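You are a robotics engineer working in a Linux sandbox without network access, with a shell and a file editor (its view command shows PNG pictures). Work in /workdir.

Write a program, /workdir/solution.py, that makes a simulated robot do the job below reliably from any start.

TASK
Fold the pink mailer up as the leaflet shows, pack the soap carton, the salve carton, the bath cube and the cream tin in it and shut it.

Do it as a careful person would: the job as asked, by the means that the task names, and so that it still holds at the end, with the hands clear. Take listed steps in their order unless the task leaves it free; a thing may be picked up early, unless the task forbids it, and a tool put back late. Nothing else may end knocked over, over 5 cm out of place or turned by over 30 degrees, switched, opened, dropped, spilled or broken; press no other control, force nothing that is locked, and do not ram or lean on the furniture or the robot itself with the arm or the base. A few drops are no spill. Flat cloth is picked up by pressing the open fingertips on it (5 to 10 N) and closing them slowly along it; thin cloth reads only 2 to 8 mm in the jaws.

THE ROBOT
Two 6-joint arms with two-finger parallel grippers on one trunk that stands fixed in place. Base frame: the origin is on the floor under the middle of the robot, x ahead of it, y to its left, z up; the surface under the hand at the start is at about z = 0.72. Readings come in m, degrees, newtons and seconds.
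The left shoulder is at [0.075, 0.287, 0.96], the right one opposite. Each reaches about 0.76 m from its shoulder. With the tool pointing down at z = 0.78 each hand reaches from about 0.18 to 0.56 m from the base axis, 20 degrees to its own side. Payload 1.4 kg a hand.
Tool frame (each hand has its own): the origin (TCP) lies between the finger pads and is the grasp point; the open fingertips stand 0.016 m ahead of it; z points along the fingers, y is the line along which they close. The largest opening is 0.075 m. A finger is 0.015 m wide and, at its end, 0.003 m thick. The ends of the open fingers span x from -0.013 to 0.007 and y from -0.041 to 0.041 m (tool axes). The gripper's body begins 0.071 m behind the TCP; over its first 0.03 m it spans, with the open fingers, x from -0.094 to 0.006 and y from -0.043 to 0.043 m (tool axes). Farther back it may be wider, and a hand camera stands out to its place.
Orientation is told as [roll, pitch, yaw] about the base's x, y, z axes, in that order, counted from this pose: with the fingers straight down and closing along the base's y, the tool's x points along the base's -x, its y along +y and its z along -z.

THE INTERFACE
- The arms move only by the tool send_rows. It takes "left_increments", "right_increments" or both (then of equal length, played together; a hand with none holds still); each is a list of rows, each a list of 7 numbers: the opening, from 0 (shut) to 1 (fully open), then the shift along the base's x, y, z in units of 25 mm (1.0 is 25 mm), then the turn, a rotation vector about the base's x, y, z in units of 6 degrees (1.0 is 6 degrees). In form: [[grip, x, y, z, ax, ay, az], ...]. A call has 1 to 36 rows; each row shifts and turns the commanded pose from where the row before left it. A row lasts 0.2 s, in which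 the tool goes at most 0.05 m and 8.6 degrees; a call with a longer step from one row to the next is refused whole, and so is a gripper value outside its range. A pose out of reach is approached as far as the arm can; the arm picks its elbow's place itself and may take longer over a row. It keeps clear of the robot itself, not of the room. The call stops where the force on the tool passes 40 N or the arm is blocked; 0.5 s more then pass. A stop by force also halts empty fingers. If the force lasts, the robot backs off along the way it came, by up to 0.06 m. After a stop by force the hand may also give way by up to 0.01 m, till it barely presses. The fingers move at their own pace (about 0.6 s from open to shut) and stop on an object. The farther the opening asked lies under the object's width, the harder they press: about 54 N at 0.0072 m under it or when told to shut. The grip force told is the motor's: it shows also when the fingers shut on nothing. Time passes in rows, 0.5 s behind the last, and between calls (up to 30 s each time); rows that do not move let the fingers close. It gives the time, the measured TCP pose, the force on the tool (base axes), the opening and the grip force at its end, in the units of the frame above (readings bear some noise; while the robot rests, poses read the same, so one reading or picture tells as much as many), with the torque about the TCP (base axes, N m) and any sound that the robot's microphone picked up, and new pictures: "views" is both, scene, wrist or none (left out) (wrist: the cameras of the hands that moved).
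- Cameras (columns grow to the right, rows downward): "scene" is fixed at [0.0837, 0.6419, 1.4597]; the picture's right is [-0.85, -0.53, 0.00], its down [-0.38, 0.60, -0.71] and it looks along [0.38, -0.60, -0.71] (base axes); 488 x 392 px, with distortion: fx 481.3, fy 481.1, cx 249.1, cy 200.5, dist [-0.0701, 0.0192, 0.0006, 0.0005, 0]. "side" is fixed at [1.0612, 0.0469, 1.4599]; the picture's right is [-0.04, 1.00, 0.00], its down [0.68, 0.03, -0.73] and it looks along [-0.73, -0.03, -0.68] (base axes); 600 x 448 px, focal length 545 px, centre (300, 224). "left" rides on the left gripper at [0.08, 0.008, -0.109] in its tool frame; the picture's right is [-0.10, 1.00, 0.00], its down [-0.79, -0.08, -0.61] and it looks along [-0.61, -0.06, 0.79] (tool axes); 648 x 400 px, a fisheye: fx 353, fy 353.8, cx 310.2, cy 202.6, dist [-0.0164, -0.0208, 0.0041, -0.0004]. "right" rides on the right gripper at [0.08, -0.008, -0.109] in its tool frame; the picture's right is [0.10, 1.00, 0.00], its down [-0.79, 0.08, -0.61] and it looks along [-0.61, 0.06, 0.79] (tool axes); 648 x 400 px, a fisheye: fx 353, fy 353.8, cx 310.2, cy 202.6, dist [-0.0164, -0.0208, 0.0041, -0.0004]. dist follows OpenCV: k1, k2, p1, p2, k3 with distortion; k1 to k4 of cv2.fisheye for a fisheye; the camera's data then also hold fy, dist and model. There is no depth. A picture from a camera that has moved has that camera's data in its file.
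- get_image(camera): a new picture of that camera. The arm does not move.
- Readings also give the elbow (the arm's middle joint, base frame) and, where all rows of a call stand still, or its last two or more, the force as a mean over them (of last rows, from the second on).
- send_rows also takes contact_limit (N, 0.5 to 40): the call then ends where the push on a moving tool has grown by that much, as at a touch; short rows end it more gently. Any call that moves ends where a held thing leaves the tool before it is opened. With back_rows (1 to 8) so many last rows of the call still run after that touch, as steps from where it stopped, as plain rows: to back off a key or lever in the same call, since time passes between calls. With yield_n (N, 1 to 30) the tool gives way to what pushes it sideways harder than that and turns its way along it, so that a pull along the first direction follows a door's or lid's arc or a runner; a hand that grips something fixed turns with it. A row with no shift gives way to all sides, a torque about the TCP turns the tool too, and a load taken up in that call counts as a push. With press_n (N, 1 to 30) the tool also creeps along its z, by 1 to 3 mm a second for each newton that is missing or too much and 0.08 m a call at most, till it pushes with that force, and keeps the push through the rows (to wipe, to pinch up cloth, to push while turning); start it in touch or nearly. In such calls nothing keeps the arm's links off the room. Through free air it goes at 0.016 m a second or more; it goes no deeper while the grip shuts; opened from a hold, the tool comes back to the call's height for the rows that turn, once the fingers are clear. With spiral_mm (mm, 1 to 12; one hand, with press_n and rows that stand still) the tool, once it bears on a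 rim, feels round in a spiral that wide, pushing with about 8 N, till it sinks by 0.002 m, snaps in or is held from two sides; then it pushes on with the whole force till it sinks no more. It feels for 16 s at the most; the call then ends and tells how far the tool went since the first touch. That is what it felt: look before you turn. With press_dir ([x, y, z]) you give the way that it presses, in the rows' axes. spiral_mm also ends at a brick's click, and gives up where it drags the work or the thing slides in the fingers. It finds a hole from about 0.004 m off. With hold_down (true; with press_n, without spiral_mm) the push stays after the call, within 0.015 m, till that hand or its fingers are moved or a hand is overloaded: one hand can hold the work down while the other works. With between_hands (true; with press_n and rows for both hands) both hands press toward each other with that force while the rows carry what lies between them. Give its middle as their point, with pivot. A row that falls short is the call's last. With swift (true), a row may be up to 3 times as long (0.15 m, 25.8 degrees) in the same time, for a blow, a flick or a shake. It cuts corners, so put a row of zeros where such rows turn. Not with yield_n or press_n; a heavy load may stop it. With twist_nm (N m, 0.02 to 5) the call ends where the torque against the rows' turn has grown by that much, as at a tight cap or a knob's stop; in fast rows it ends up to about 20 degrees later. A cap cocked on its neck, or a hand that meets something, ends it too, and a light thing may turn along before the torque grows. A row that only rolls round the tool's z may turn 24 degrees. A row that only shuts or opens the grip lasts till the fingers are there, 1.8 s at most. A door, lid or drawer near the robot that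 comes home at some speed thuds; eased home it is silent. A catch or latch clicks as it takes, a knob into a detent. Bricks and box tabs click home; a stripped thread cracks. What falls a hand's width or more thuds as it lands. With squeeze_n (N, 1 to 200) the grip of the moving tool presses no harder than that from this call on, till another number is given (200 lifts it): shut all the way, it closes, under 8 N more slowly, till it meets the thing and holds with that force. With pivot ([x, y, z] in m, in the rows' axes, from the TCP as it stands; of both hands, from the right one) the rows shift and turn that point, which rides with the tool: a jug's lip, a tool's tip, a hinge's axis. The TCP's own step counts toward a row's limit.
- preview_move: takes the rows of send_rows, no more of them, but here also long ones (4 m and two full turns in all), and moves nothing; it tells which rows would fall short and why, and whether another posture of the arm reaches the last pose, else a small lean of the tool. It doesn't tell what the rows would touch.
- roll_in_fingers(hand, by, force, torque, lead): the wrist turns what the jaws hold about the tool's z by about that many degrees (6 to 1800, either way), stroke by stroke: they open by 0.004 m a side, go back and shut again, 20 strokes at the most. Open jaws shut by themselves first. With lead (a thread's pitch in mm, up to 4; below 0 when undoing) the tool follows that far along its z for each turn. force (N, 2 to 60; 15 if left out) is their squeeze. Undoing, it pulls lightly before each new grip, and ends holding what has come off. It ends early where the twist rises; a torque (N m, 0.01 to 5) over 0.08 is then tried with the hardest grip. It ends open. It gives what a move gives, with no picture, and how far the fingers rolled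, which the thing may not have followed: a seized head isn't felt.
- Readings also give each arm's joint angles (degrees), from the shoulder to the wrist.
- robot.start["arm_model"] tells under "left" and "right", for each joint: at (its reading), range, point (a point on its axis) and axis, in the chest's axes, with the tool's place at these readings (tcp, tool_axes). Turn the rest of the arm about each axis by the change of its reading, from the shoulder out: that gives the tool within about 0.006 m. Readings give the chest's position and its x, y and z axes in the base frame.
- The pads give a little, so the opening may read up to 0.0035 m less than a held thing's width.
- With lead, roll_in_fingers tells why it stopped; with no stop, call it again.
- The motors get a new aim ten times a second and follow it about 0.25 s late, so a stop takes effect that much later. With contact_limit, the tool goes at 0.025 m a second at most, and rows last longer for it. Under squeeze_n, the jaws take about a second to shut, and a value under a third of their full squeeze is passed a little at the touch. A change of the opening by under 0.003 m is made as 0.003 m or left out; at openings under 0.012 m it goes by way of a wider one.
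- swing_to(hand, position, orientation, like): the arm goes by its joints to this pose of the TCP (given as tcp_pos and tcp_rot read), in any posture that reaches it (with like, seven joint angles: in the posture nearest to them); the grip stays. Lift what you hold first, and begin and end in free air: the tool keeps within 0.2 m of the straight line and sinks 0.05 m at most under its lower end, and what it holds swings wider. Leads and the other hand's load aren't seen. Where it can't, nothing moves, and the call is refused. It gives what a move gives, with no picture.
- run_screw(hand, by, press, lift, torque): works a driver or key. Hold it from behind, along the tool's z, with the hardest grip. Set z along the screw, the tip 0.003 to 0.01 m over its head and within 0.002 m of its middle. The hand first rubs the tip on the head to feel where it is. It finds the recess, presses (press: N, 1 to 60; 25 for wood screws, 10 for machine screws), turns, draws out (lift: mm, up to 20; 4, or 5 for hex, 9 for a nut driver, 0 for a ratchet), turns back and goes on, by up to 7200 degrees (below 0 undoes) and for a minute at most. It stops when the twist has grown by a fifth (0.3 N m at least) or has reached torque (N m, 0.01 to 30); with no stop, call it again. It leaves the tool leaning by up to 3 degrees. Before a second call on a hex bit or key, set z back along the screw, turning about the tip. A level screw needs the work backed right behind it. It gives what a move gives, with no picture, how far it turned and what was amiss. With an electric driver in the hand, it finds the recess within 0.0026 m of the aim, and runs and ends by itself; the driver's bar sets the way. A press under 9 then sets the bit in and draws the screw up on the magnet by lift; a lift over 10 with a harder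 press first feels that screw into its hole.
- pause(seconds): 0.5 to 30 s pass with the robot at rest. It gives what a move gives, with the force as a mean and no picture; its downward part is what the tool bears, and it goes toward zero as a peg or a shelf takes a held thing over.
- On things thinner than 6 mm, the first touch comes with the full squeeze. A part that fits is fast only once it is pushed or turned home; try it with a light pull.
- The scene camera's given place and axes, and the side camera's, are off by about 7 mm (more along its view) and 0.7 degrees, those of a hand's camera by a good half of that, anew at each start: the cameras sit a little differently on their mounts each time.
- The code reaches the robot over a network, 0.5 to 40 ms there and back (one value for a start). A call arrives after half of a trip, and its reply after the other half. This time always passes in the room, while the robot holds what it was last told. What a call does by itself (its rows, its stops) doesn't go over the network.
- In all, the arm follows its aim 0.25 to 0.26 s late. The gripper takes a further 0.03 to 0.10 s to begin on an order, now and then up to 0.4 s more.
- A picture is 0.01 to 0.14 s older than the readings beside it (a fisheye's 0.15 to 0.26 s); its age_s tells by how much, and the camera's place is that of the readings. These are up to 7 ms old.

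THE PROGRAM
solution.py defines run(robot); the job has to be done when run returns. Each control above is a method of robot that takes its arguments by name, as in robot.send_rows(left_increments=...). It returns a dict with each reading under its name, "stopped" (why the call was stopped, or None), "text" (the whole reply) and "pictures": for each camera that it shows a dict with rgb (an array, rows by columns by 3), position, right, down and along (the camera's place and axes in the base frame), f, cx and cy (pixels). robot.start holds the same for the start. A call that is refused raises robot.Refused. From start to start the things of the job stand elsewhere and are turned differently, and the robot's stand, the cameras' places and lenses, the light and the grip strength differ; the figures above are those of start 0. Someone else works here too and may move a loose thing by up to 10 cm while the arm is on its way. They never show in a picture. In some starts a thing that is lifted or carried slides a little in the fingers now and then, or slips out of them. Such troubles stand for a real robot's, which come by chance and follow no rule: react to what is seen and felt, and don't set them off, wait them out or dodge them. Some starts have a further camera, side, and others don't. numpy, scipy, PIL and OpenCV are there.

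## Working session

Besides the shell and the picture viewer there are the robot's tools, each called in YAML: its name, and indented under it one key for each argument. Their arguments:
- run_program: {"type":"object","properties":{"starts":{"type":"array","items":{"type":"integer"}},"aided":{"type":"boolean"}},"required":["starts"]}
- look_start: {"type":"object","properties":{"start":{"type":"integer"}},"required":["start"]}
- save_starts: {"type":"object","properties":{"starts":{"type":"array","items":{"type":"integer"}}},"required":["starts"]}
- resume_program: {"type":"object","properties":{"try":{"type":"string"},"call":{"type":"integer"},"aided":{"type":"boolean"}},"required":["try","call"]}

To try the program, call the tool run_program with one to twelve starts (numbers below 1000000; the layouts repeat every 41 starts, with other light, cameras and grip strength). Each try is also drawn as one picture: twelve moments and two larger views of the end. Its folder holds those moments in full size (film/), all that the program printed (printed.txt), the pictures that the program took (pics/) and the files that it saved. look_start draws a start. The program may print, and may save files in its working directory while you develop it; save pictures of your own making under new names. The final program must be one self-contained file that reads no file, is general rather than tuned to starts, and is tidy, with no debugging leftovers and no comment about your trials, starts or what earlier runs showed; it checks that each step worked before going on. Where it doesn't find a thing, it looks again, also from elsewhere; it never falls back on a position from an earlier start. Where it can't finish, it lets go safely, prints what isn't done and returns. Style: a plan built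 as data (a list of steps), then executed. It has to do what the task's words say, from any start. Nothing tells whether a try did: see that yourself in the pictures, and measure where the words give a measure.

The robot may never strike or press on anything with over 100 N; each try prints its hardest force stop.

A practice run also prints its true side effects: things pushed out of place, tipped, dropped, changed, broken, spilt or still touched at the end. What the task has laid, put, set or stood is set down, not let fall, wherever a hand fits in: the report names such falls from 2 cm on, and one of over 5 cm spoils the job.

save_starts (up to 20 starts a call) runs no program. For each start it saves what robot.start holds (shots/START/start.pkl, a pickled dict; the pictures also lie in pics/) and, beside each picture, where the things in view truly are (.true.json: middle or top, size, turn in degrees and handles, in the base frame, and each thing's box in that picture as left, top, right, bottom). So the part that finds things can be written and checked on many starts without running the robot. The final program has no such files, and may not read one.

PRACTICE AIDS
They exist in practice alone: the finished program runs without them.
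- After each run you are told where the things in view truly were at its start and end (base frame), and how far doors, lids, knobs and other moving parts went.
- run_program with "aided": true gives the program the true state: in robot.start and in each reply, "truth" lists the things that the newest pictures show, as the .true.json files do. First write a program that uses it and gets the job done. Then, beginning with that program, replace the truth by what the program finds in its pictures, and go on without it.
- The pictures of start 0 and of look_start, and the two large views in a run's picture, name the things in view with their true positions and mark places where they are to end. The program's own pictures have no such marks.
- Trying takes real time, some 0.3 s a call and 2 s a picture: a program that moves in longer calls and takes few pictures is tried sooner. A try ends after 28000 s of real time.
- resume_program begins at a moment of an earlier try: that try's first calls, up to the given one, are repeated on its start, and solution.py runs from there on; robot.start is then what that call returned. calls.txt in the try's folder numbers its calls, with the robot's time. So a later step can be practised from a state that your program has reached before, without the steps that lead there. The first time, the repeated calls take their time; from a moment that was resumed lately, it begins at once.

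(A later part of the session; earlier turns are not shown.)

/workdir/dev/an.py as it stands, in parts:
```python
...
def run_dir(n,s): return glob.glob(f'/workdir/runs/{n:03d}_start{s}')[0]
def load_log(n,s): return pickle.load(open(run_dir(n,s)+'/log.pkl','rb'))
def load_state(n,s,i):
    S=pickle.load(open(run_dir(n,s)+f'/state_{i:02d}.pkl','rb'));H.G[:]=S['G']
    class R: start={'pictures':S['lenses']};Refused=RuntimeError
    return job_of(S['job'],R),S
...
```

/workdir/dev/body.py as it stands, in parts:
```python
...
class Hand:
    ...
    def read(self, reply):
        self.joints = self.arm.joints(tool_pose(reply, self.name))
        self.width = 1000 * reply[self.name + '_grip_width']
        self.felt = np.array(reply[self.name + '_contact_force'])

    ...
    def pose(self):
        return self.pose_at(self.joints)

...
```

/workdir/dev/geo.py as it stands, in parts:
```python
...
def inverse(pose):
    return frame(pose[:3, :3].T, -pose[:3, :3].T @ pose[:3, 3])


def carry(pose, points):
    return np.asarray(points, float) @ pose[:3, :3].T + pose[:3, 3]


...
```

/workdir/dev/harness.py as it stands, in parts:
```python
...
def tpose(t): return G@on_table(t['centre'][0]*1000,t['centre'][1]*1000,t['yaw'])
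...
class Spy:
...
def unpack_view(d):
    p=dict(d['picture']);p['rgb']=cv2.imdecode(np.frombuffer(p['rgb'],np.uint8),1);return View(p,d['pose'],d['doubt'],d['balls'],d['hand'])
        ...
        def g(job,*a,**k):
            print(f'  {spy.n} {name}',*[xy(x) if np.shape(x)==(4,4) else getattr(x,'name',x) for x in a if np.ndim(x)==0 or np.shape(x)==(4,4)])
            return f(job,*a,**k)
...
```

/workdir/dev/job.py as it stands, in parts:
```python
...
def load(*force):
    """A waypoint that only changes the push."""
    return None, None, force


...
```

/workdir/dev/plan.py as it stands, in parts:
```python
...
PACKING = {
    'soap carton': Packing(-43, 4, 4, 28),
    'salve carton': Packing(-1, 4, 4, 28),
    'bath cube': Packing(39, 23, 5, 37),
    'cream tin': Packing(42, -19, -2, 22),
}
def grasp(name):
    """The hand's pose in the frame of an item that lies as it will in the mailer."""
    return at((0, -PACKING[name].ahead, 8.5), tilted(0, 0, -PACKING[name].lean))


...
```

```bash
cd /workdir; for s in 13 12 0 21 30 33 37; do echo "=== $s"; sed -n '/^\[7\]/,/^\[12\]/p' runs/119_start$s/out.txt | grep -v ' look [lr] \|gather\|roll_in' | sed 's/fold_side:[0-9]*.//; s/; the commanded.*//' | cut -c1-135 | grep -v '^\[' ; done
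```

```text
=== 13
   !! 446 press_tabs:288 heard: click, click
  457 look lr at [424. -21. -91.] moved [-0.2  0.1 -0.1] ERR [ 0.6 -0.4  0.2] Louter 88(90) | LFear 90~88 LBear 90~88 Ltop 94~90 Linner
  461 find soap 1v NONE
  461 find soap 3v [-493.   77. -172.]f0 ERR[-3.4  2.5  0.2] z10
  465 find soap 1v [-492.   77. -172.]f0 ERR[-3.3  1.5  0.6] z10
  479 tray soap [577.   4.] at [-45.  -4. -90.] z13
  486 look lr at [424. -22. -91.] moved [ 0.8 -0.1 -0.1] ERR [ 0.1 -0.7  0.2]
  490 find salv 1v [ 402.  117. -143.]f0 ERR[ 2.5 -3.3  0.3] z10
  504 tray salv [556.  30.] at [ 5. -3. 90.] z13
  511 look lr at [424. -22. -91.] moved [ 0.9  1.2 -0.1] ERR [ 0.2 -0.8  0.3]
  515 find bath 1v [-415.  111.   99.]f0 ERR[-5.3  2.7  0.9] z11
  529 tray bath [0. 0.] at [38. 20.  0.] z14
  534 tray bath [65.  0.] at [38. 20.  0.] z14
  537 tray bath [109.   0.] at [38. 20.  0.] z14
  544 find bath 6v [ 35.  22. 173.]f0 ERR[ 1.3  2.2 -6.6] z14
  550 look lr at [423. -21. -91.] moved [1.4 0.2 0. ] ERR [-0.1 -0.3  0.3]
  554 find crea 1v [237. 176.  91.]f0 ERR[ 4.2  0.7 -4.5] z9
  568 tray crea [703.  17.] at [ 44. -24.   6.] z12
  576 look lr at [423. -21. -91.] moved [ 0.8  1.5 -0.1] ERR [-0.  -0.4  0.3]
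=== 12
   !! 453 press_tabs:288 heard: click, click
  464 look lr at [415. -28. -95.] moved [ 0.4 -1.2 -0.2] ERR [-1.   0.9  0.2] Louter 88(90) | LFear 90~88 LBear 90~88 Ltop 94~90 Linner
  468 find soap 1v [-444.   35. -151.]f0 ERR[ 1.8  2.7 -0. ] z10
  482 tray soap [485.  74.] at [-45.   0.  90.] z13
  489 look lr at [416. -29. -95.] moved [-0.4 -0.3  0.1] ERR [-0.6  0.3  0.1]
  493 find salv 1v [ 452.   64. -164.]f0 ERR[-2.3 -3.6 -0.1] z10
  507 tray salv [778.  89.] at [-1. -1. 90.] z13
  515 look lr at [416. -29. -95.] moved [0.3 1.3 0.1] ERR [0.  0.6 0.3]
  519 find bath 1v NONE
  519 find bath 3v [-329.  128.  150.]f0 ERR[ -4.7   9.5 -39.4] z11
  523 find bath 1v NONE
  523 find bath 3v NONE
  526 tray
  529 tray
  537 find bath 6v [-321.  134.  101.]f0 ERR[1.2 0.8 0.8] z11
  541 find bath 1v NONE
  541 find bath 3v [-321.  134. -172.]f0 ERR[ 0.6  0.2 -1.9] z11
  555 tray bath [0. 0.] at [35. 21.  1.] z14
  561 tray bath [472.  33.] at [35. 21.  1.] z14
  565 tray bath [0. 0.] at [35. 21.  1.] z14
  572 find bath 6v [  38.   26. -180.]f0 ERR[ 3.9 -2.2 -1. ] z14
  578 look lr at [416. -29. -95.] moved [ 0.5 -0.3  0.2] ERR [-0.1  0.3  0.2]
  582 find crea 1v [352. 123.  95.]f0 ERR[-1.6 -3.7 14. ] z9
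  596 tray crea [832. 111.] at [ 44. -25.  77.] z12
  603 look lr at [417. -29. -95.] moved [0.6 0.8 0. ] ERR [ 0.4 -0.1  0.2]
=== 0
   !! 403 press_tabs:288 heard: click, click
  414 look lr at [411. -21. -94.] moved [-0.3 -1.7  0.2] ERR [-2.3 -0.4 -0.1] Louter 88(90) | LFear 90~88 LBear 90~88 Ltop 94~90 Linner
  418 find soap 1v [-301. -144.  166.]f0 ERR[-1.6 -1.6 -0.3] z10
  432 tray soap [1509.    0.] at [-44.  -0. -91.] z13
  439 look lr at [412. -21. -94.] moved [-0.4 -0.6 -0.2] ERR [-0.9 -1.  -0.3]
  443 find salv 1v [292. -73. 168.]f0 ERR[-1.7 -3.4  0.5] z10
  457 tray salv [1018.   19.] at [ -0.   1. -91.] z13
  465 look lr at [412. -20. -94.] moved [-1.6  0.9 -0.1] ERR [-1.5 -0.1 -0.3]
  469 find bath 1v [-419.  -28.  108.]f0 ERR[-2.5  1.3  0.1] z11
  483 tray bath [34.  7.] at [36. 20. -1.] z14
  489 tray bath [522. 123.] at [36. 20. -1.] z14
  493 tray bath [7. 0.] at [36. 20. -1.] z14
  500 find bath 6v [34. 24. 99.]f0 ERR[3.  0.7 9.3] z14
  506 look lr at [413. -21. -94.] moved [-0.1 -0.4  0.2] ERR [-0.6 -0.9 -0.2]
  510 find crea 1v [355.  56.  94.]f0 ERR[ 3.1 -4.1 -6.2] z9
  524 tray crea [635.   4.] at [ 41. -27. 101.] z12
  532 look lr at [413. -21. -94.] moved [-0.5 -0.   0. ] ERR [-0.6 -0.9 -0.2]
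=== 21
   !! 392 press_tabs:288 heard: click, click
  403 look lr at [417. -15. -91.] moved [-1.2 -4.9 -0.2] ERR [ 0.  -3.3  0. ] Louter 88(90) | Linner 85~90 Ltop 94~90 LFear 90~88 LBear
  407 find soap 1v [-493.  -91. -171.]f0 ERR[ 0.8  1.8 -0.6] z10
  421 tray soap [1411.  307.] at [-44.  -3. -91.] z13
  428 look lr at [417. -16. -91.] moved [ 0.7 -0.7 -0. ] ERR [-0.1 -3.5  0.2]
  432 find salv 1v [ 335. -114.  161.]f0 ERR[-5.  -2.7 -0. ] z10
  446 tray salv [1207.  159.] at [  2.   0. -89.] z13
  453 look lr at [417. -16. -91.] moved [ 2.  -1.7  0. ] ERR [ 0.3 -3.5  0.1]
  457 find bath 1v [-475.  -24. -178.]f0 ERR[ 0.7  0.8 -0.6] z11
  471 tray bath [0. 0.] at [38. 23.  0.] z14
  478 tray bath [112.  52.] at [38. 23.  0.] z14
  482 tray bath [479.  11.] at [38. 23.  0.] z14
  489 find bath 6v [ 38.  22. 179.]f0 ERR[-1.4 -2.  -1.2] z14
  495 look lr at [417. -15. -91.] moved [ 0.6 -1.3  0. ] ERR [-0.1 -3.   0.2]
  499 find crea 1v [247. -89.  91.]f0 ERR[-3.9 -2.9 10.3] z9
  513 tray crea [1260.   22.] at [  43.  -22. -100.] z12
  521 look lr at [417. -15. -91.] moved [ 2.  -1.6 -0.1] ERR [ 0.2 -3.2  0.1]
=== 30
   !! 474 press_tabs:289 heard: click, click
  484 look lr at [433. -30. -92.] moved [ 1.4 -0.   0.4] ERR [ 0.9 -0.4 -0.3] Louter 90(90) | LBear 90~88 Ltop 94~90 Linner 85~90 LFear
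  488 find soap 1v [-380. -137. -154.]f0 ERR[-1.7  1.6 -0.6] z10
  502 tray soap [1514.    2.] at [-42.  -0.  90.] z13
  509 look lr at [432. -30. -92.] moved [ 0.  -1.2  0.1] ERR [ 0.3 -0.8 -0.3]
  513 find salv 1v [ 316. -127. -165.]f0 ERR[-0.1  0.4 -0.2] z10
  527 tray salv [963. 147.] at [ 4. -3. 90.] z13
  534 look lr at [432. -30. -92.] moved [ 0.1 -0.9  0.2] ERR [ 0.4 -0.9 -0.2]
  538 find bath 1v [-417.   42.  100.]f0 ERR[ 0.4  2.1 -0.2] z11
  552 tray bath [23. 33.] at [38. 21. -0.] z14
  557 tray bath [488.  25.] at [38. 21. -0.] z14
  561 tray bath [ 6. 42.] at [38. 21. -0.] z14
  568 find bath 6v [39. 24. 95.]f0 ERR[2.3 0.1 4.9] z14
  574 look lr at [432. -30. -92.] moved [-0.1 -0.9  0.2] ERR [ 0.2 -0.2 -0.2]
  578 find crea 1v [348.  51.  92.]f0 ERR[ 2.3 -2.5 -2.4] z9
  592 tray crea [908.  12.] at [ 44. -31.  97.] z23
  599 look lr at [432. -29. -92.] moved [-0.9  0.3 -0. ] ERR [-0.4 -0.  -0.5]
=== 33
   !! 392 press_tabs:288 heard: click, click
  403 look lr at [409. -22. -92.] moved [0.5 0.9 0.1] ERR [-0.2  0.2 -0.1] Louter 89(90) | Ltop 95~90 Linner 85~90 LBear 90~88
  407 find soap 1v [-389.  -84.  165.]f0 ERR[-2.2  3.4 -0.2] z10
  421 tray soap [1008.   47.] at [-45.  -2. -91.] z13
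  428 look lr at [409. -23. -92.] moved [ 0.4 -0.5  0.1] ERR [-0.1 -0.8 -0.1]
  432 find salv 1v [ 332.  -89. -147.]f0 ERR[-0.8 -5.5  0.4] z10
  446 tray salv [1077.   99.] at [ 4. -3. 90.] z13
  454 look lr at [409. -23. -92.] moved [0.9 0.8 0.1] ERR [ 0.2 -0.8  0.1]
  458 find bath 1v [-359.   -0. -178.]f0 ERR[-0.9  2.9  0.2] z11
  472 tray bath [196.   0.] at [37. 19. -1.] z14
  478 tray bath [577.  13.] at [37. 19. -1.] z14
  481 tray bath [286.   0.] at [37. 19. -1.] z14
  489 find bath 6v [ 39.  21. 178.]f0 ERR[ 1.1 -1.9 -1. ] z14
  495 look lr at [410. -23. -92.] moved [ 0.9 -0.9  0.1] ERR [ 0.7 -1.2  0.1]
  499 find crea 1v [355.  13.  92.]f0 ERR[-1.8 -3.8 -8. ] z9
  513 tray crea [1233.   72.] at [ 44. -22.  99.] z12
  520 look lr at [410. -24. -92.] moved [ 1.3 -0.7  0. ] ERR [ 1.5 -1.8  0. ]
=== 37
   !! 405 press_tabs:289 heard: click, click
  415 look lr at [420. -30. -92.] moved [ 1.  -2.4  0.1] ERR [ 0.2 -3.1 -0.9] Louter 89(90) | Ltop 94~90 LFear 90~88 Linner 85~90 LBear
  419 find soap 1v NONE
  419 find soap 3v [-363. -139. -145.]f0 ERR[1.1 2.4 0.9] z10
  433 tray soap [1072.    6.] at [-43.   2.  88.] z13
  440 look lr at [419. -29. -92.] moved [ 0.9 -1.2  0.1] ERR [ 0.  -2.3 -0.7]
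  444 find salv 1v [ 315.  -86. -162.]f0 ERR[-1.9  2.1  0.1] z10
  458 tray salv [873.  58.] at [ 0. -1. 90.] z13
  465 look lr at [419. -28. -92.] moved [ 0.7 -0.8 -0. ] ERR [-0.  -1.5 -0.8]
  469 find bath 1v [-426.  -37. -177.]f0 ERR[-0.2  1.   0.1] z11
  483 tray bath [0. 0.] at [38. 21. -1.] z14
  488 tray bath [36.  0.] at [38. 21. -1.] z14
  491 tray bath [0. 0.] at [38. 21. -1.] z14
  499 find bath 6v [ 37.  21. 166.]f0 ERR[ -1.6   0.7 -13.4] z14
  505 look lr at [420. -29. -92.] moved [ 1.5 -1.8  0. ] ERR [ 0.3 -2.6 -0.6]
  509 find crea 1v [347.  79.  92.]f0 ERR[-0.5 -2.7 -1.6] z9
  523 tray crea [446.  31.] at [ 44. -31.  93.] z12
  530 look lr at [420. -29. -92.] moved [ 1.7 -1.9  0.1] ERR [ 0.4 -2.7 -0.6]
```

```bash
cd /workdir/dev; cat > /tmp/t.py <<'E'
from an import *
import plan as P
for s in (13,12,0,21,30,33,37):
    print('==',s)
    log=load_log(119,s)
    for i,name in zip((8,9,10,11),GOODS):
        job,S=load_state(119,s,i);job2,S2=load_state(119,s,i+1)
        o=name[:4];hand=None
        for e in log:
            if S['n']<e['n']<=S2['n']:
                if e['call']=='send_rows':
                    hn='left' if 'left_increments' in e['args'] else 'right';h=job.body.hands[hn]
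                    if 'pick_up' in e['where'] and e['args'].get('squeeze_n')==9:
                        h.read(e);g=e['goal'][hn][0];hand=hn;held=inverse(P.grasp(name))
                        o+=f" {hn[0]} pickoff {(inverse(g@held)@h.pose@held)[:3,3]} w {h.width:.0f}"
                    if 'put_down' in e['where'] and e['args'][hn+'_increments'][-1][0]==0:
                        h.read(e);g=e['goal'][hn][0]
                        o+=f" putoff {(inverse(g@held)@h.pose@held)[:3,3]}"
                elif e['call']=='get_image' and hand and 'pack:' in e['where'].split('/')[-1] and 'inhand' not in o:
                    t=[t for t in e.get('truth') or [] if t['name']==name]
                    if t:
                        h=job.body.hands[hand];h.read(e);c=carry(H.G,np.array(t[0]['centre'])*1000-[0,0,720])
                        o+=f" inhand {carry(inverse(h.pose@held),c)}"
        m=tpose(S2['truth']['pink mailer']);t=S2['truth'][name]
        o+=f" end {(inverse(m)@tpose(t))[:2,3]-PACKING[name][:2]} boxerr {(inverse(m)@job2.mailer.pose)[:2,3]}"
        print(o)
E
python3 - < /tmp/t.py
```

```text
== 13Traceback (most recent call last):
  File "<stdin>", line 22, in <module>
  File "/workdir/dev/body.py", line 89, in read
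    self.joints = self.arm.joints(tool_pose(reply, self.name))
                                  ~~~~~~~~~^^^^^^^^^^^^^^^^^^
  File "/workdir/dev/kin.py", line 66, in tool_pose
    rotation = Rotation.from_euler('xyz', reading[hand + '_tcp_rot'], degrees=True).as_matrix()
                                          ~~~~~~~^^^^^^^^^^^^^^^^^^^
KeyError: 'left_tcp_rot'
```

```bash
cd /workdir/dev; sed -i 's/h=job.body.hands\[hand\];h.read(e);c=/h=job.body.hands[hand];h.read(last);c=/; s/^                    hn=/                    last=e;hn=/' /tmp/t.py; python3 - < /tmp/t.py
```

```text
== 13
soap l pickoff [-1.6  0.2 -2.2] w 42 inhand [ 0.3 -1.  11.7] putoff [-4.2 -5.5 -0.4] end [-1.9 -7.8] boxerr [0.7 0.2]
salv r pickoff [ 1.1  1.7 -3.4] w 22 inhand [-2.5 -4.4 14.8] putoff [ 6.5 -4.5 -3.7] end [ 6.1 -6.9] boxerr [0.8 0.2]
bath l pickoff [ 0.1 -2.3 -0.7] w 36 inhand [ 0.8  5.2 13. ] putoff [-2.8 -5.  -1.9] end [-1.3 -3.3] boxerr [ 0.3 -0.1]
crea r pickoff [ 1.9 -0.2 -3.9] w 43 inhand [-2.8 -2.9 13.9] putoff [ 2.4 -2.3 -1.8] end [ 2.4 -5.2] boxerr [ 0.4 -0. ]
== 12
soap l pickoff [ 2.1  0.1 -0.7] w 42 inhand [ 1.7  2.  13. ] putoff [-4.1 -5.8 -2.8] end [-2.2 -3.9] boxerr [-0.2 -0.6]
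salv r pickoff [3.  1.7 0.8] w 22 inhand [-0.3 -2.8  8.6] putoff [ 1.7 -1.8  1.8] end [ 0.1 -5.1] boxerr [-0.6 -0. ]
bath l pickoff [ 0.5 -2.3 -2.2] w 36 inhand [ 1.5  1.5 15.3] putoff [-4.3 -4.5 -3.2] end [-3.7 -1.8] boxerr [-0.3 -0.1]
crea r pickoff [ 3.4  2.6 -0. ] w 43 inhand [-1.4 -1.7  9.4] putoff [ 3.1 -4.1  0.2] end [ 2.4 -6.2] boxerr [0.1 0.4]
== 0
soap l pickoff [-0.8 -0.8  0.6] w 42 inhand [-0.1  0.5  9.7] putoff [-1.2 -3.8  1. ] end [-1.  -4.3] boxerr [ 1.  -0.8]
salv r pickoff [-2.6 -0.5 -3.6] w 22 inhand [-2.   1.4 13. ] putoff [ 2.1 -4.7 -2.1] end [ 0.9 -3. ] boxerr [ 0.2 -1.5]
bath l pickoff [ 1.  -1.2  0.2] w 36 inhand [-1.3  1.3 11.6] putoff [-3.8 -2.   0.5] end [-3.  -3.1] boxerr [ 1.  -0.5]
crea r pickoff [ 5.1 -1.  -4.4] w 44 inhand [-2.8 -1.3 12.1] putoff [ 1.6 -2.6  3.5] end [-0.5 -7.9] boxerr [ 0.9 -0.5]
== 21
soap l pickoff [-3.8 -0.7 -2.9] w 42 inhand [-0.8 -2.5 12.3] putoff [-3.2 -4.6 -2.7] end [-1.  -6.8] boxerr [ 3.5 -0. ]
salv r pickoff [-3.4 -0.2 -0.4] w 21 inhand [-2.5  3.3 11.5] putoff [ 4.5 -4.1 -2.8] end [ 3. -4.] boxerr [3.5 0.4]
bath l pickoff [-0.6 -4.1 -3.7] w 36 inhand [-0.2  2.1 14.6] putoff [-2.4 -4.4 -3. ] end [-1.4 -0.3] boxerr [3. 0.]
crea r pickoff [-1.6 -0.2 -0.5] w 43 inhand [-0.9  3.5  9.1] putoff [ 2.7 -4.4 -1.6] end [ 1.4 -3.2] boxerr [3.2 0.3]
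== 30
soap l pickoff [ 4.1 -0.2  0. ] w 42 inhand [ 2.2 -0.3  8.9] putoff [-0.4 -5.8  1. ] end [ 1.  -4.5] boxerr [0.8 0.3]
salv r pickoff [ 4.3  0.4 -1.4] w 21 inhand [ 0.8 -1.9 13.2] putoff [ 3.8 -6.  -2.8] end [ 5.1 -6.9] boxerr [0.9 0.4]
bath l pickoff [ 1.9 -4.7 -0. ] w 36 inhand [ 1.7  3.  10.4] putoff [-0.7 -5.4  2.1] end [-0.7 -1.7] boxerr [0.2 0.2]
crea r pickoff [ 2.6  1.4 -2.1] w 44 inhand [ 0.7 -5.7 13.8] putoff [ 1.4 -3.8  3.6] end [  2.1 -12.5] boxerr [ 0.1 -0.4]
== 33
soap l pickoff [-4.7 -2.8 -3.5] w 42 inhand [-0.5  1.1 14.8] putoff [-3.5 -6.4 -4.4] end [-2.  -5.6] boxerr [ 0.8 -0.1]
salv r pickoff [ 3.4  0.6 -2.6] w 22 inhand [-2.5 -4.  12.9] putoff [ 4.9 -2.9 -2.8] end [ 5.1 -6.9] boxerr [0.8 0.3]
bath l pickoff [ 0.7 -3.2 -3.1] w 36 inhand [-0.6  2.2 15.1] putoff [-2.8 -4.4 -2.6] end [-1.7 -3.7] boxerr [1.2 0.7]
crea r pickoff [ 0.6 -0.5 -1.7] w 43 inhand [-1.  -2.2 10. ] putoff [ 2.9 -2.6 -1.3] end [ 1.8 -3.5] boxerr [1.7 1.6]
== 37
soap l pickoff [ 0.1  1.1 -2.3] w 42 inhand [-0.8 -1.6 11.6] putoff [-2.  -0.3 -1.4] end [-0.1 -1.5] boxerr [2.3 0.1]
salv r pickoff [ 4.2 -0.  -4.5] w 22 inhand [ 0.2  1.5 14.7] putoff [ 2.  -4.5 -3.7] end [ 1. -5.] boxerr [1.5 0. ]
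bath l pickoff [ 2.6  0.6 -3.8] w 36 inhand [-0.9 -0.6 13.8] putoff [-2.5  0.9 -1.7] end [-0.7 -1.7] boxerr [2.6 0.4]
crea r pickoff [ 2.9  0.4 -6.5] w 44 inhand [ 0.7 -1.8 15.4] putoff [ 3.1 -2.3  1.4] end [  2.1 -12.5] boxerr [2.7 0.5]
```

```bash
cd /workdir/dev; cat > /tmp/t.py <<'E'
from an import *
ims=[]
for s in (30,37,0):
    d=run_dir(119,s);job,S=load_state(119,s,11)
    looks=sorted(glob.glob(d+'/looks/0*.pkl'));f=[x for x in looks if int(x[-8:-4])>S['n']][0]
    L=pickle.load(open(f,'rb'));a=unpack_view(L['views'][0]).picture['rgb'];print(s,L['truth']['cream tin'])
    T=pickle.load(open(sorted(glob.glob(d+'/looks/tray*.pkl'))[-1],'rb'));b=unpack_view(T['views'][0]).picture['rgb'];print(T['truth']['cream tin'])
    ims.append(np.hstack([a,b]))
cv2.imwrite('/tmp/m.png',cv2.resize(np.vstack(ims),None,fx=0.8,fy=0.8)[...,::-1])
E
python3 - < /tmp/t.py | cut -c1-260
```

```text
30 {'name': 'cream tin', 'centre': [0.388, -0.213, 0.805], 'size': [0.044, 0.044, 0.019], 'yaw': 1.0, 'tilt': 1, 'foot_top_z': [0.796, 0.815]}
{'name': 'cream tin', 'centre': [0.401, -0.079, 0.743], 'size': [0.044, 0.044, 0.019], 'yaw': 5.0, 'tilt': 35, 'foot_top_z': [0.721, 0.764]}
37 {'name': 'cream tin', 'centre': [0.375, -0.202, 0.805], 'size': [0.044, 0.044, 0.019], 'yaw': 0.0, 'tilt': 0, 'foot_top_z': [0.796, 0.815]}
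{'name': 'cream tin', 'centre': [0.385, -0.068, 0.732], 'size': [0.044, 0.044, 0.019], 'yaw': 1.0, 'tilt': 0, 'foot_top_z': [0.723, 0.742]}
0 {'name': 'cream tin', 'centre': [0.373, -0.191, 0.805], 'size': [0.044, 0.044, 0.019], 'yaw': 5.0, 'tilt': 1, 'foot_top_z': [0.796, 0.815]}
{'name': 'cream tin', 'centre': [0.388, -0.061, 0.732], 'size': [0.044, 0.044, 0.019], 'yaw': 8.0, 'tilt': 0, 'foot_top_z': [0.723, 0.742]}
```

View /tmp/m.png

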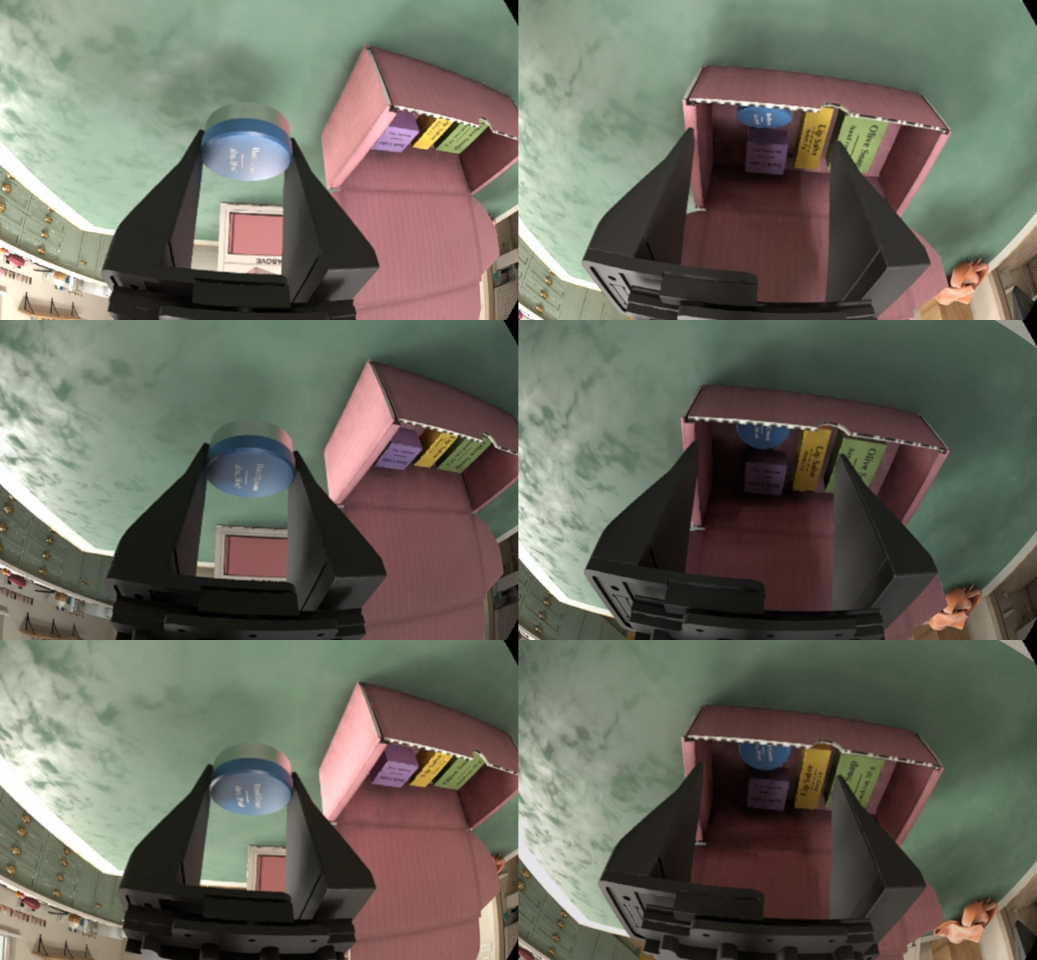

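```bash
cd /workdir; for s in 33 13; do echo "=== $s"; sed -n '/^\[12\]/,$p' runs/119_start$s/out.txt | sed 's/shut_lid:[0-9]*\///; s/; the commanded.*//' | cut -c1-150 | head -62; done
```

```text
=== 33
[12] call 520 t 1022 real 2058: shut the lid (right)
  524 look l at [410. -21. -92.] moved [ 0.2  2.4 -0.1] ERR [ 1.7  0.6 -0. ]
    525 hold_lid:357 9/9 l [66.5 52.8 94. ] w 34.0 BOX [ 0. -2. -1.] Ltop 95 Linner 85
    529 hold_lid:358 5/5 l [66. 53. 94.] w 2.1 N 50
    534 fold_wing:369 1/1 r [124.4  92.1 109.2] w 42.1
    538 fold_wing:370 4/4 r [126.2  74.9 113.1] w 42.0 Rwing 8
    542 fold_wing:370 1/1 r [125.8  72.5 113. ] w 42.0
    546 fold_wing:370 2/2 r [124.7  62.5 113.1] w 41.8 BOX [ 3. -5. -1.] Rwing 15
    550 fold_wing:370 1/1 r [123.9  60.9 112.8] w 41.8 Rwing 18
    554 fold_wing:370 1/1 r [122.9  55.9 112.5] w 41.8 Rwing 24
    558 fold_wing:370 3/3 r [110.   31.8 104.3] w 42.0 Rwing 67
    562 fold_wing:370 1/1 r [110.   34.  105.9] w 42.0
    566 fold_wing:370 1/1 r [109.7  41.4 110.8] w 42.0 Rwing 63
    570 fold_wing:370 3/3 r [ 97.8  38.5 112.5] w 42.1 Rwing 84
    574 fold_wing:370 2/2 r [ 77.8  32.9 112. ] w 42.1 Rwing 114
    578 fold_wing:370 2/2 r [ 67.8  40.  114.6] w 42.1 Rwing 131
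    582 fold_wing:371 9/9 r [ 65.7  48.7 110.9] w 5.7 N 44 Rwing 172
    586 shut_lid:413 12/13 l [158.7  52.3 116.2] w 34.0 BOX [ 1. -3. -2.]
    590 shut_lid:413 13/13 l [158.8  52.4 116.2] w 34.0
  596 look l at [408. -24. -93.] moved [-1.5 -1.1 -1.1] ERR [1.1 0.3 0.9] | Rwing 172~172
    598 fold_wing:369 1/1 l [124.7  90.2 107.7] w 42.1 BOX [ 0. -0. -1.]
    602 fold_wing:370 4/4 l [124.7  73.7 112.3] w 42.0 Lwing 13
    606 fold_wing:370 1/1 l [125.4  69.4 111.9] w 42.0 BOX [-1. -2.  0.]
    610 fold_wing:370 2/2 l [125.9  61.2 112.4] w 41.8 BOX [-2. -5.  1.] Lwing 19
    614 fold_wing:370 1/1 l [124.6  57.4 112. ] w 41.8 Lwing 25
    618 fold_wing:370 3/3 l [109.1  39.3 111.8] w 42.0 Lwing 62
    622 fold_wing:370 3/3 l [ 92.2  31.1 112.4] w 42.1 Lwing 89
    626 fold_wing:370 1/1 l [ 91.8  37.6 114.3] w 42.1
    630 fold_wing:370 2/2 l [ 79.5  35.9 113.2] w 42.1 BOX [-2. -3.  0.] Lwing 108
    634 fold_wing:370 2/2 l [ 68.   38.1 112.5] w 42.1 Lwing 124
    638 fold_wing:371 9/9 l [ 67.2  50.4 110. ] w 5.0 N 47 Lwing 172
    642 release_wing:377 12/16 r [111.9  43.4 106.7] w 35.5 BOX [ 0. -1.  1.] Rwing 104
    646 release_wing:377 16/16 r [130.1  42.4 106.3] w 35.5
    650 shut_lid:417 7/7 l [ 65.6  36.  108.4] w 4.8 N 47 BOX [2. 1. 2.] lid 14
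  656 look r at [410. -26. -91.] moved [ 1.8 -2.4  2.3] ERR [ 0.9 -0.1  0.2] lid 18(14) | Rwing 103~100 Lwing 172~172
    658 fold_tuck:401 1/1 r [ 33.8  46.4 208.6] w 43.5 BOX [-1.  0.  1.] back 91
    662 fold_tuck:402 4/4 r [ 34.7  34.9 207.6] w 43.3 BOX [ 1. -2. -0.] tuck 5
    666 fold_tuck:402 1/1 r [ 35.   29.5 206.1] w 43.3
    670 fold_tuck:402 1/1 r [ 35.2  26.6 205. ] w 43.3 BOX [ 2. -4. -1.] tuck 8
    674 fold_tuck:402 3/3 r [ 34.3  19.1 201.2] w 43.2 lid 16 tuck 13
    678 fold_tuck:402 1/1 r [ 34.4  18.1 200.2] w 43.0
    682 fold_tuck:402 1/1 r [ 34.6  17.3 199.6] w 43.0
    686 fold_tuck:402 3/3 r [ 34.    1.3 173.6] w 43.0 tuck 60
    690 fold_tuck:402 3/3 r [ 34.8   2.3 157.1] w 43.2 tuck 86
    694 fold_tuck:402 2/2 r [ 35.9   5.4 145.5] w 43.3 tuck 103
    698 fold_tuck:402 1/1 r [ 36.6   5.4 144.4] w 43.3
    702 fold_tuck:402 1/1 r [ 36.8   6.6 144.4] w 43.7 tuck 105
    706 fold_tuck:403 3/3 r [ 36.9   9.4 142.4] w 28.2 N 4 tuck 113
    710 release_wing:377 12/15 l [117.4  27.8 101. ] w 34.2 Lwing 103
    714 release_wing:377 15/15 l [130.6  27.4 101.6] w 34.2
    718 shut_lid:422 2/2 l [181.8  26.5 118.2] w 34.2
    722 shut_lid:423 3/3 r [ 35.1  -4.2 134.8] w 28.3 N 4 lid 26
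    727 shut_lid:427 8/8 l [12.4 59.5 29.8] w 0.0 N 36
    731 shut_lid:429 6/6 r [ 35.3 -19.5 111.4] w 28.8 N 9 BOX [ 1. -1. -0.] lid 46 tuck 116
    735 shut_lid:429 4/4 r [ 35.3 -21.4  94. ] w 31.3 N 4 BOX [1. 4. 2.] lid 58
    739 shut_lid:429 2/2 r [ 35.5 -22.3  87.9] w 31.3 N 4 lid 62
    743 shut_lid:429 2/2 r [ 35.6 -24.2  77.4] w 32.7 N 4 BOX [1. 6. 4.] lid 70 tuck 113
    747 shut_lid:431 6/6 r [ 31.  -38.5  73.9] w 50.3 BOX [-0.  0.  2.] tuck 103
    751 shut_lid:431 6/6 r [ 30.6 -54.4  68. ] w 72.3 BOX [ 2. -5.  1.] lid 75 tuck 101
    755 shut_lid:431 4/4 r [ 30.6 -57.9  57.4] w 72.3 lid 85 tuck 94
    759 shut_lid:431 3/3 r [ 30.6 -60.6  49.9] w 72.3 lid 91 tuck 88
    764 shut_lid:433 12/14 r [ 30.5 -51.7  86.5] w 72.1
=== 13
[12] call 576 t 1083 real 2162: shut the lid (right)
  580 look l at [423. -20. -91.] moved [-0.1  1.2 -0. ] ERR [-0.1  0.9  0.3]
    581 hold_lid:357 10/10 l [65.  53.  93.9] w 33.9 Rtop 93 Ltop 94 Linner 85
    585 hold_lid:358 5/5 l [65.1 53.  93.7] w 2.1 N 55 BOX [ 1. -2. -0.] back 90
    590 fold_wing:369 1/1 r [127.2  94.2 106.8] w 42.2
    594 fold_wing:370 4/4 r [127.   73.7 109.3] w 42.1 Rwing 8
    598 fold_wing:370 1/1 r [127.5  73.6 109.4] w 42.1
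    602 fold_wing:370 1/1 r [127.5  73.9 110. ] w 42.1
    606 fold_wing:370 2/2 r [126.6  64.  110.4] w 41.9 BOX [ 1. -5. -1.] Rwing 15
    610 fold_wing:370 1/1 r [126.2  62.  110. ] w 41.9
    614 fold_wing:370 1/1 r [125.4  60.7 110.5] w 41.9
    618 fold_wing:370 3/3 r [110.6  43.  108.9] w 41.9 Rwing 56
    622 fold_wing:370 3/3 r [ 93.2  28.9 107.7] w 42.2 Rwing 90
    626 fold_wing:370 1/1 r [ 93.1  33.4 109. ] w 42.2
    630 fold_wing:370 2/2 r [ 84.   36.9 111.6] w 42.2 Rwing 107
    634 fold_wing:370 2/2 r [ 70.   37.9 109.9] w 42.2 Rwing 126
    638 fold_wing:371 9/9 r [ 67.6  48.3 106. ] w 5.4 N 33 Rwing 172
    642 shut_lid:413 12/13 l [160.1  52.  116.5] w 34.2 BOX [ 1. -2. -2.]
    646 shut_lid:413 13/13 l [160.1  52.1 116.6] w 34.2
  652 look l at [422. -22. -93.] moved [-1.5 -1.1 -1.7] ERR [ 0.4 -0.9  0.6] | Rwing 172~172
    654 fold_wing:369 1/1 l [125.2  90.2 108.3] w 42.2 BOX [-1. -0. -1.]
    658 fold_wing:370 4/4 l [124.6  73.  113.4] w 42.2 Lwing 12
    662 fold_wing:370 2/2 l [124.8  63.7 114. ] w 42.1 BOX [-2. -3.  1.] Lwing 15
    666 fold_wing:370 1/1 l [124.   59.5 113. ] w 42.1 Lwing 19
    670 fold_wing:370 3/3 l [109.2  41.2 112.3] w 42.2 Lwing 58
    674 fold_wing:370 3/3 l [ 92.3  27.8 110.9] w 42.2 Lwing 87
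    678 fold_wing:370 1/1 l [ 91.5  33.9 113.5] w 42.2
    682 fold_wing:370 2/2 l [ 78.5  34.7 114.8] w 42.2 BOX [-2. -1.  0.] Lwing 107
    686 fold_wing:370 2/2 l [ 65.6  41.8 116.2] w 42.4 Lwing 127
    690 fold_wing:370 1/1 l [ 67.4  37.9 111.5] w 42.2 Lwing 122
    694 fold_wing:371 9/9 l [ 67.   50.1 109.7] w 5.0 N 34 Lwing 172
    698 release_wing:377 12/16 r [114.   43.5 104.2] w 36.5 BOX [ 0. -1.  1.] Rwing 104
    702 release_wing:377 16/16 r [132.7  43.3 105. ] w 36.5
    706 shut_lid:417 7/7 l [ 65.8  35.5 108.4] w 5.0 N 34 BOX [1. 2. 2.] lid 14
  712 look r at [423. -24. -90.] moved [ 1.5 -2.1  3.3] ERR [-0.1 -0.9  0.8] lid 13(14) | Rwing 103~100 Lwing 172~172
    714 fold_tuck:401 1/1 r [ 37.3  57.6 205.2] w 44.5 BOX [-1.  0. -1.]
    718 fold_tuck:402 4/4 r [ 36.8  43.1 204.3] w 44.3 tuck 3
    722 fold_tuck:402 1/1 r [ 37.8  38.3 204.1] w 44.3 BOX [ 0. -2. -2.]
    726 fold_tuck:402 3/3 r [ 38.9  27.  202.2] w 44.2 BOX [ 2. -5. -3.] tuck 9
    730 fold_tuck:402 1/1 r [ 39.   24.7 201.1] w 44.2
    734 fold_tuck:402 1/1 r [ 38.6  24.6 201. ] w 44.2
    738 fold_tuck:402 3/3 r [ 36.8  23.4 193.9] w 44.0 BOX [ 1. -7. -3.] lid 16
    742 fold_tuck:402 1/1 r [ 36.8  22.2 192.4] w 44.0 tuck 11
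    746 fold_tuck:402 1/1 r [ 36.7  20.3 190.3] w 43.8 tuck 13
    750 fold_tuck:402 3/3 r [ 36.4  27.6 169.1] w 43.8 lid 18
    754 fold_tuck:402 1/1 r [ 36.3  26.9 169. ] w 43.7 tuck 11
    758 fold_tuck:402 1/1 r [ 36.4  26.3 168.9] w 43.5
    762 fold_tuck:402 2/2 r [ 36.5  26.1 167.4] w 43.7 tuck 9
    766 fold_tuck:402 1/1 r [ 37.4  29.9 154.2] w 43.7 BOX [ 2. -8. -5.]
    770 fold_tuck:402 1/1 r [ 37.5  29.7 154.1] w 43.7
    774 fold_tuck:403 3/3 r [ 35.8  31.5 143.5] w 27.8 tuck 14
    778 release_wing:377 12/15 l [116.8  31.  104.6] w 36.6 tilt 2 lid 21 tuck 7 Lwing 103
    782 release_wing:377 15/15 l [132.1  32.  105.5] w 36.6 tilt 3
    786 shut_lid:422 2/2 l [180.8  30.4 124.5] w 36.6 tilt 3
    790 shut_lid:423 4/4 r [ 37.8  -6.1 119.9] w 28.2 BOX [  0. -43.  -1.] tilt 9 tuck 4
    795 shut_lid:427 8/8 l [12.8 57.7 29.9] w 0.0 N 43 BOX [  0. -58.  -1.] tilt 10 lid 12
   !! 799 carry_out:333/shut_lid:429 heard: thud, thud, thud, thud
    799 shut_lid:429 6/6 r [ 35.1 -18.2  95.6] w 31.2 BOX [418. -43. 144.] tilt 90
    803 shut_lid:429 4/4 r [ 32.6 -17.9  85.4] w 31.2 BOX [420. -43. 142.] tilt 90
    807 shut_lid:429 2/2 r [ 32.3 -17.3  79.4] w 31.2 tilt 90
    811 shut_lid:429 2/2 r [ 33.2 -20.4  69.5] w 34.2 tilt 90
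    815 shut_lid:431 6/6 r [ 37.1 -50.1  60.5] w 50.2 tilt 90
```

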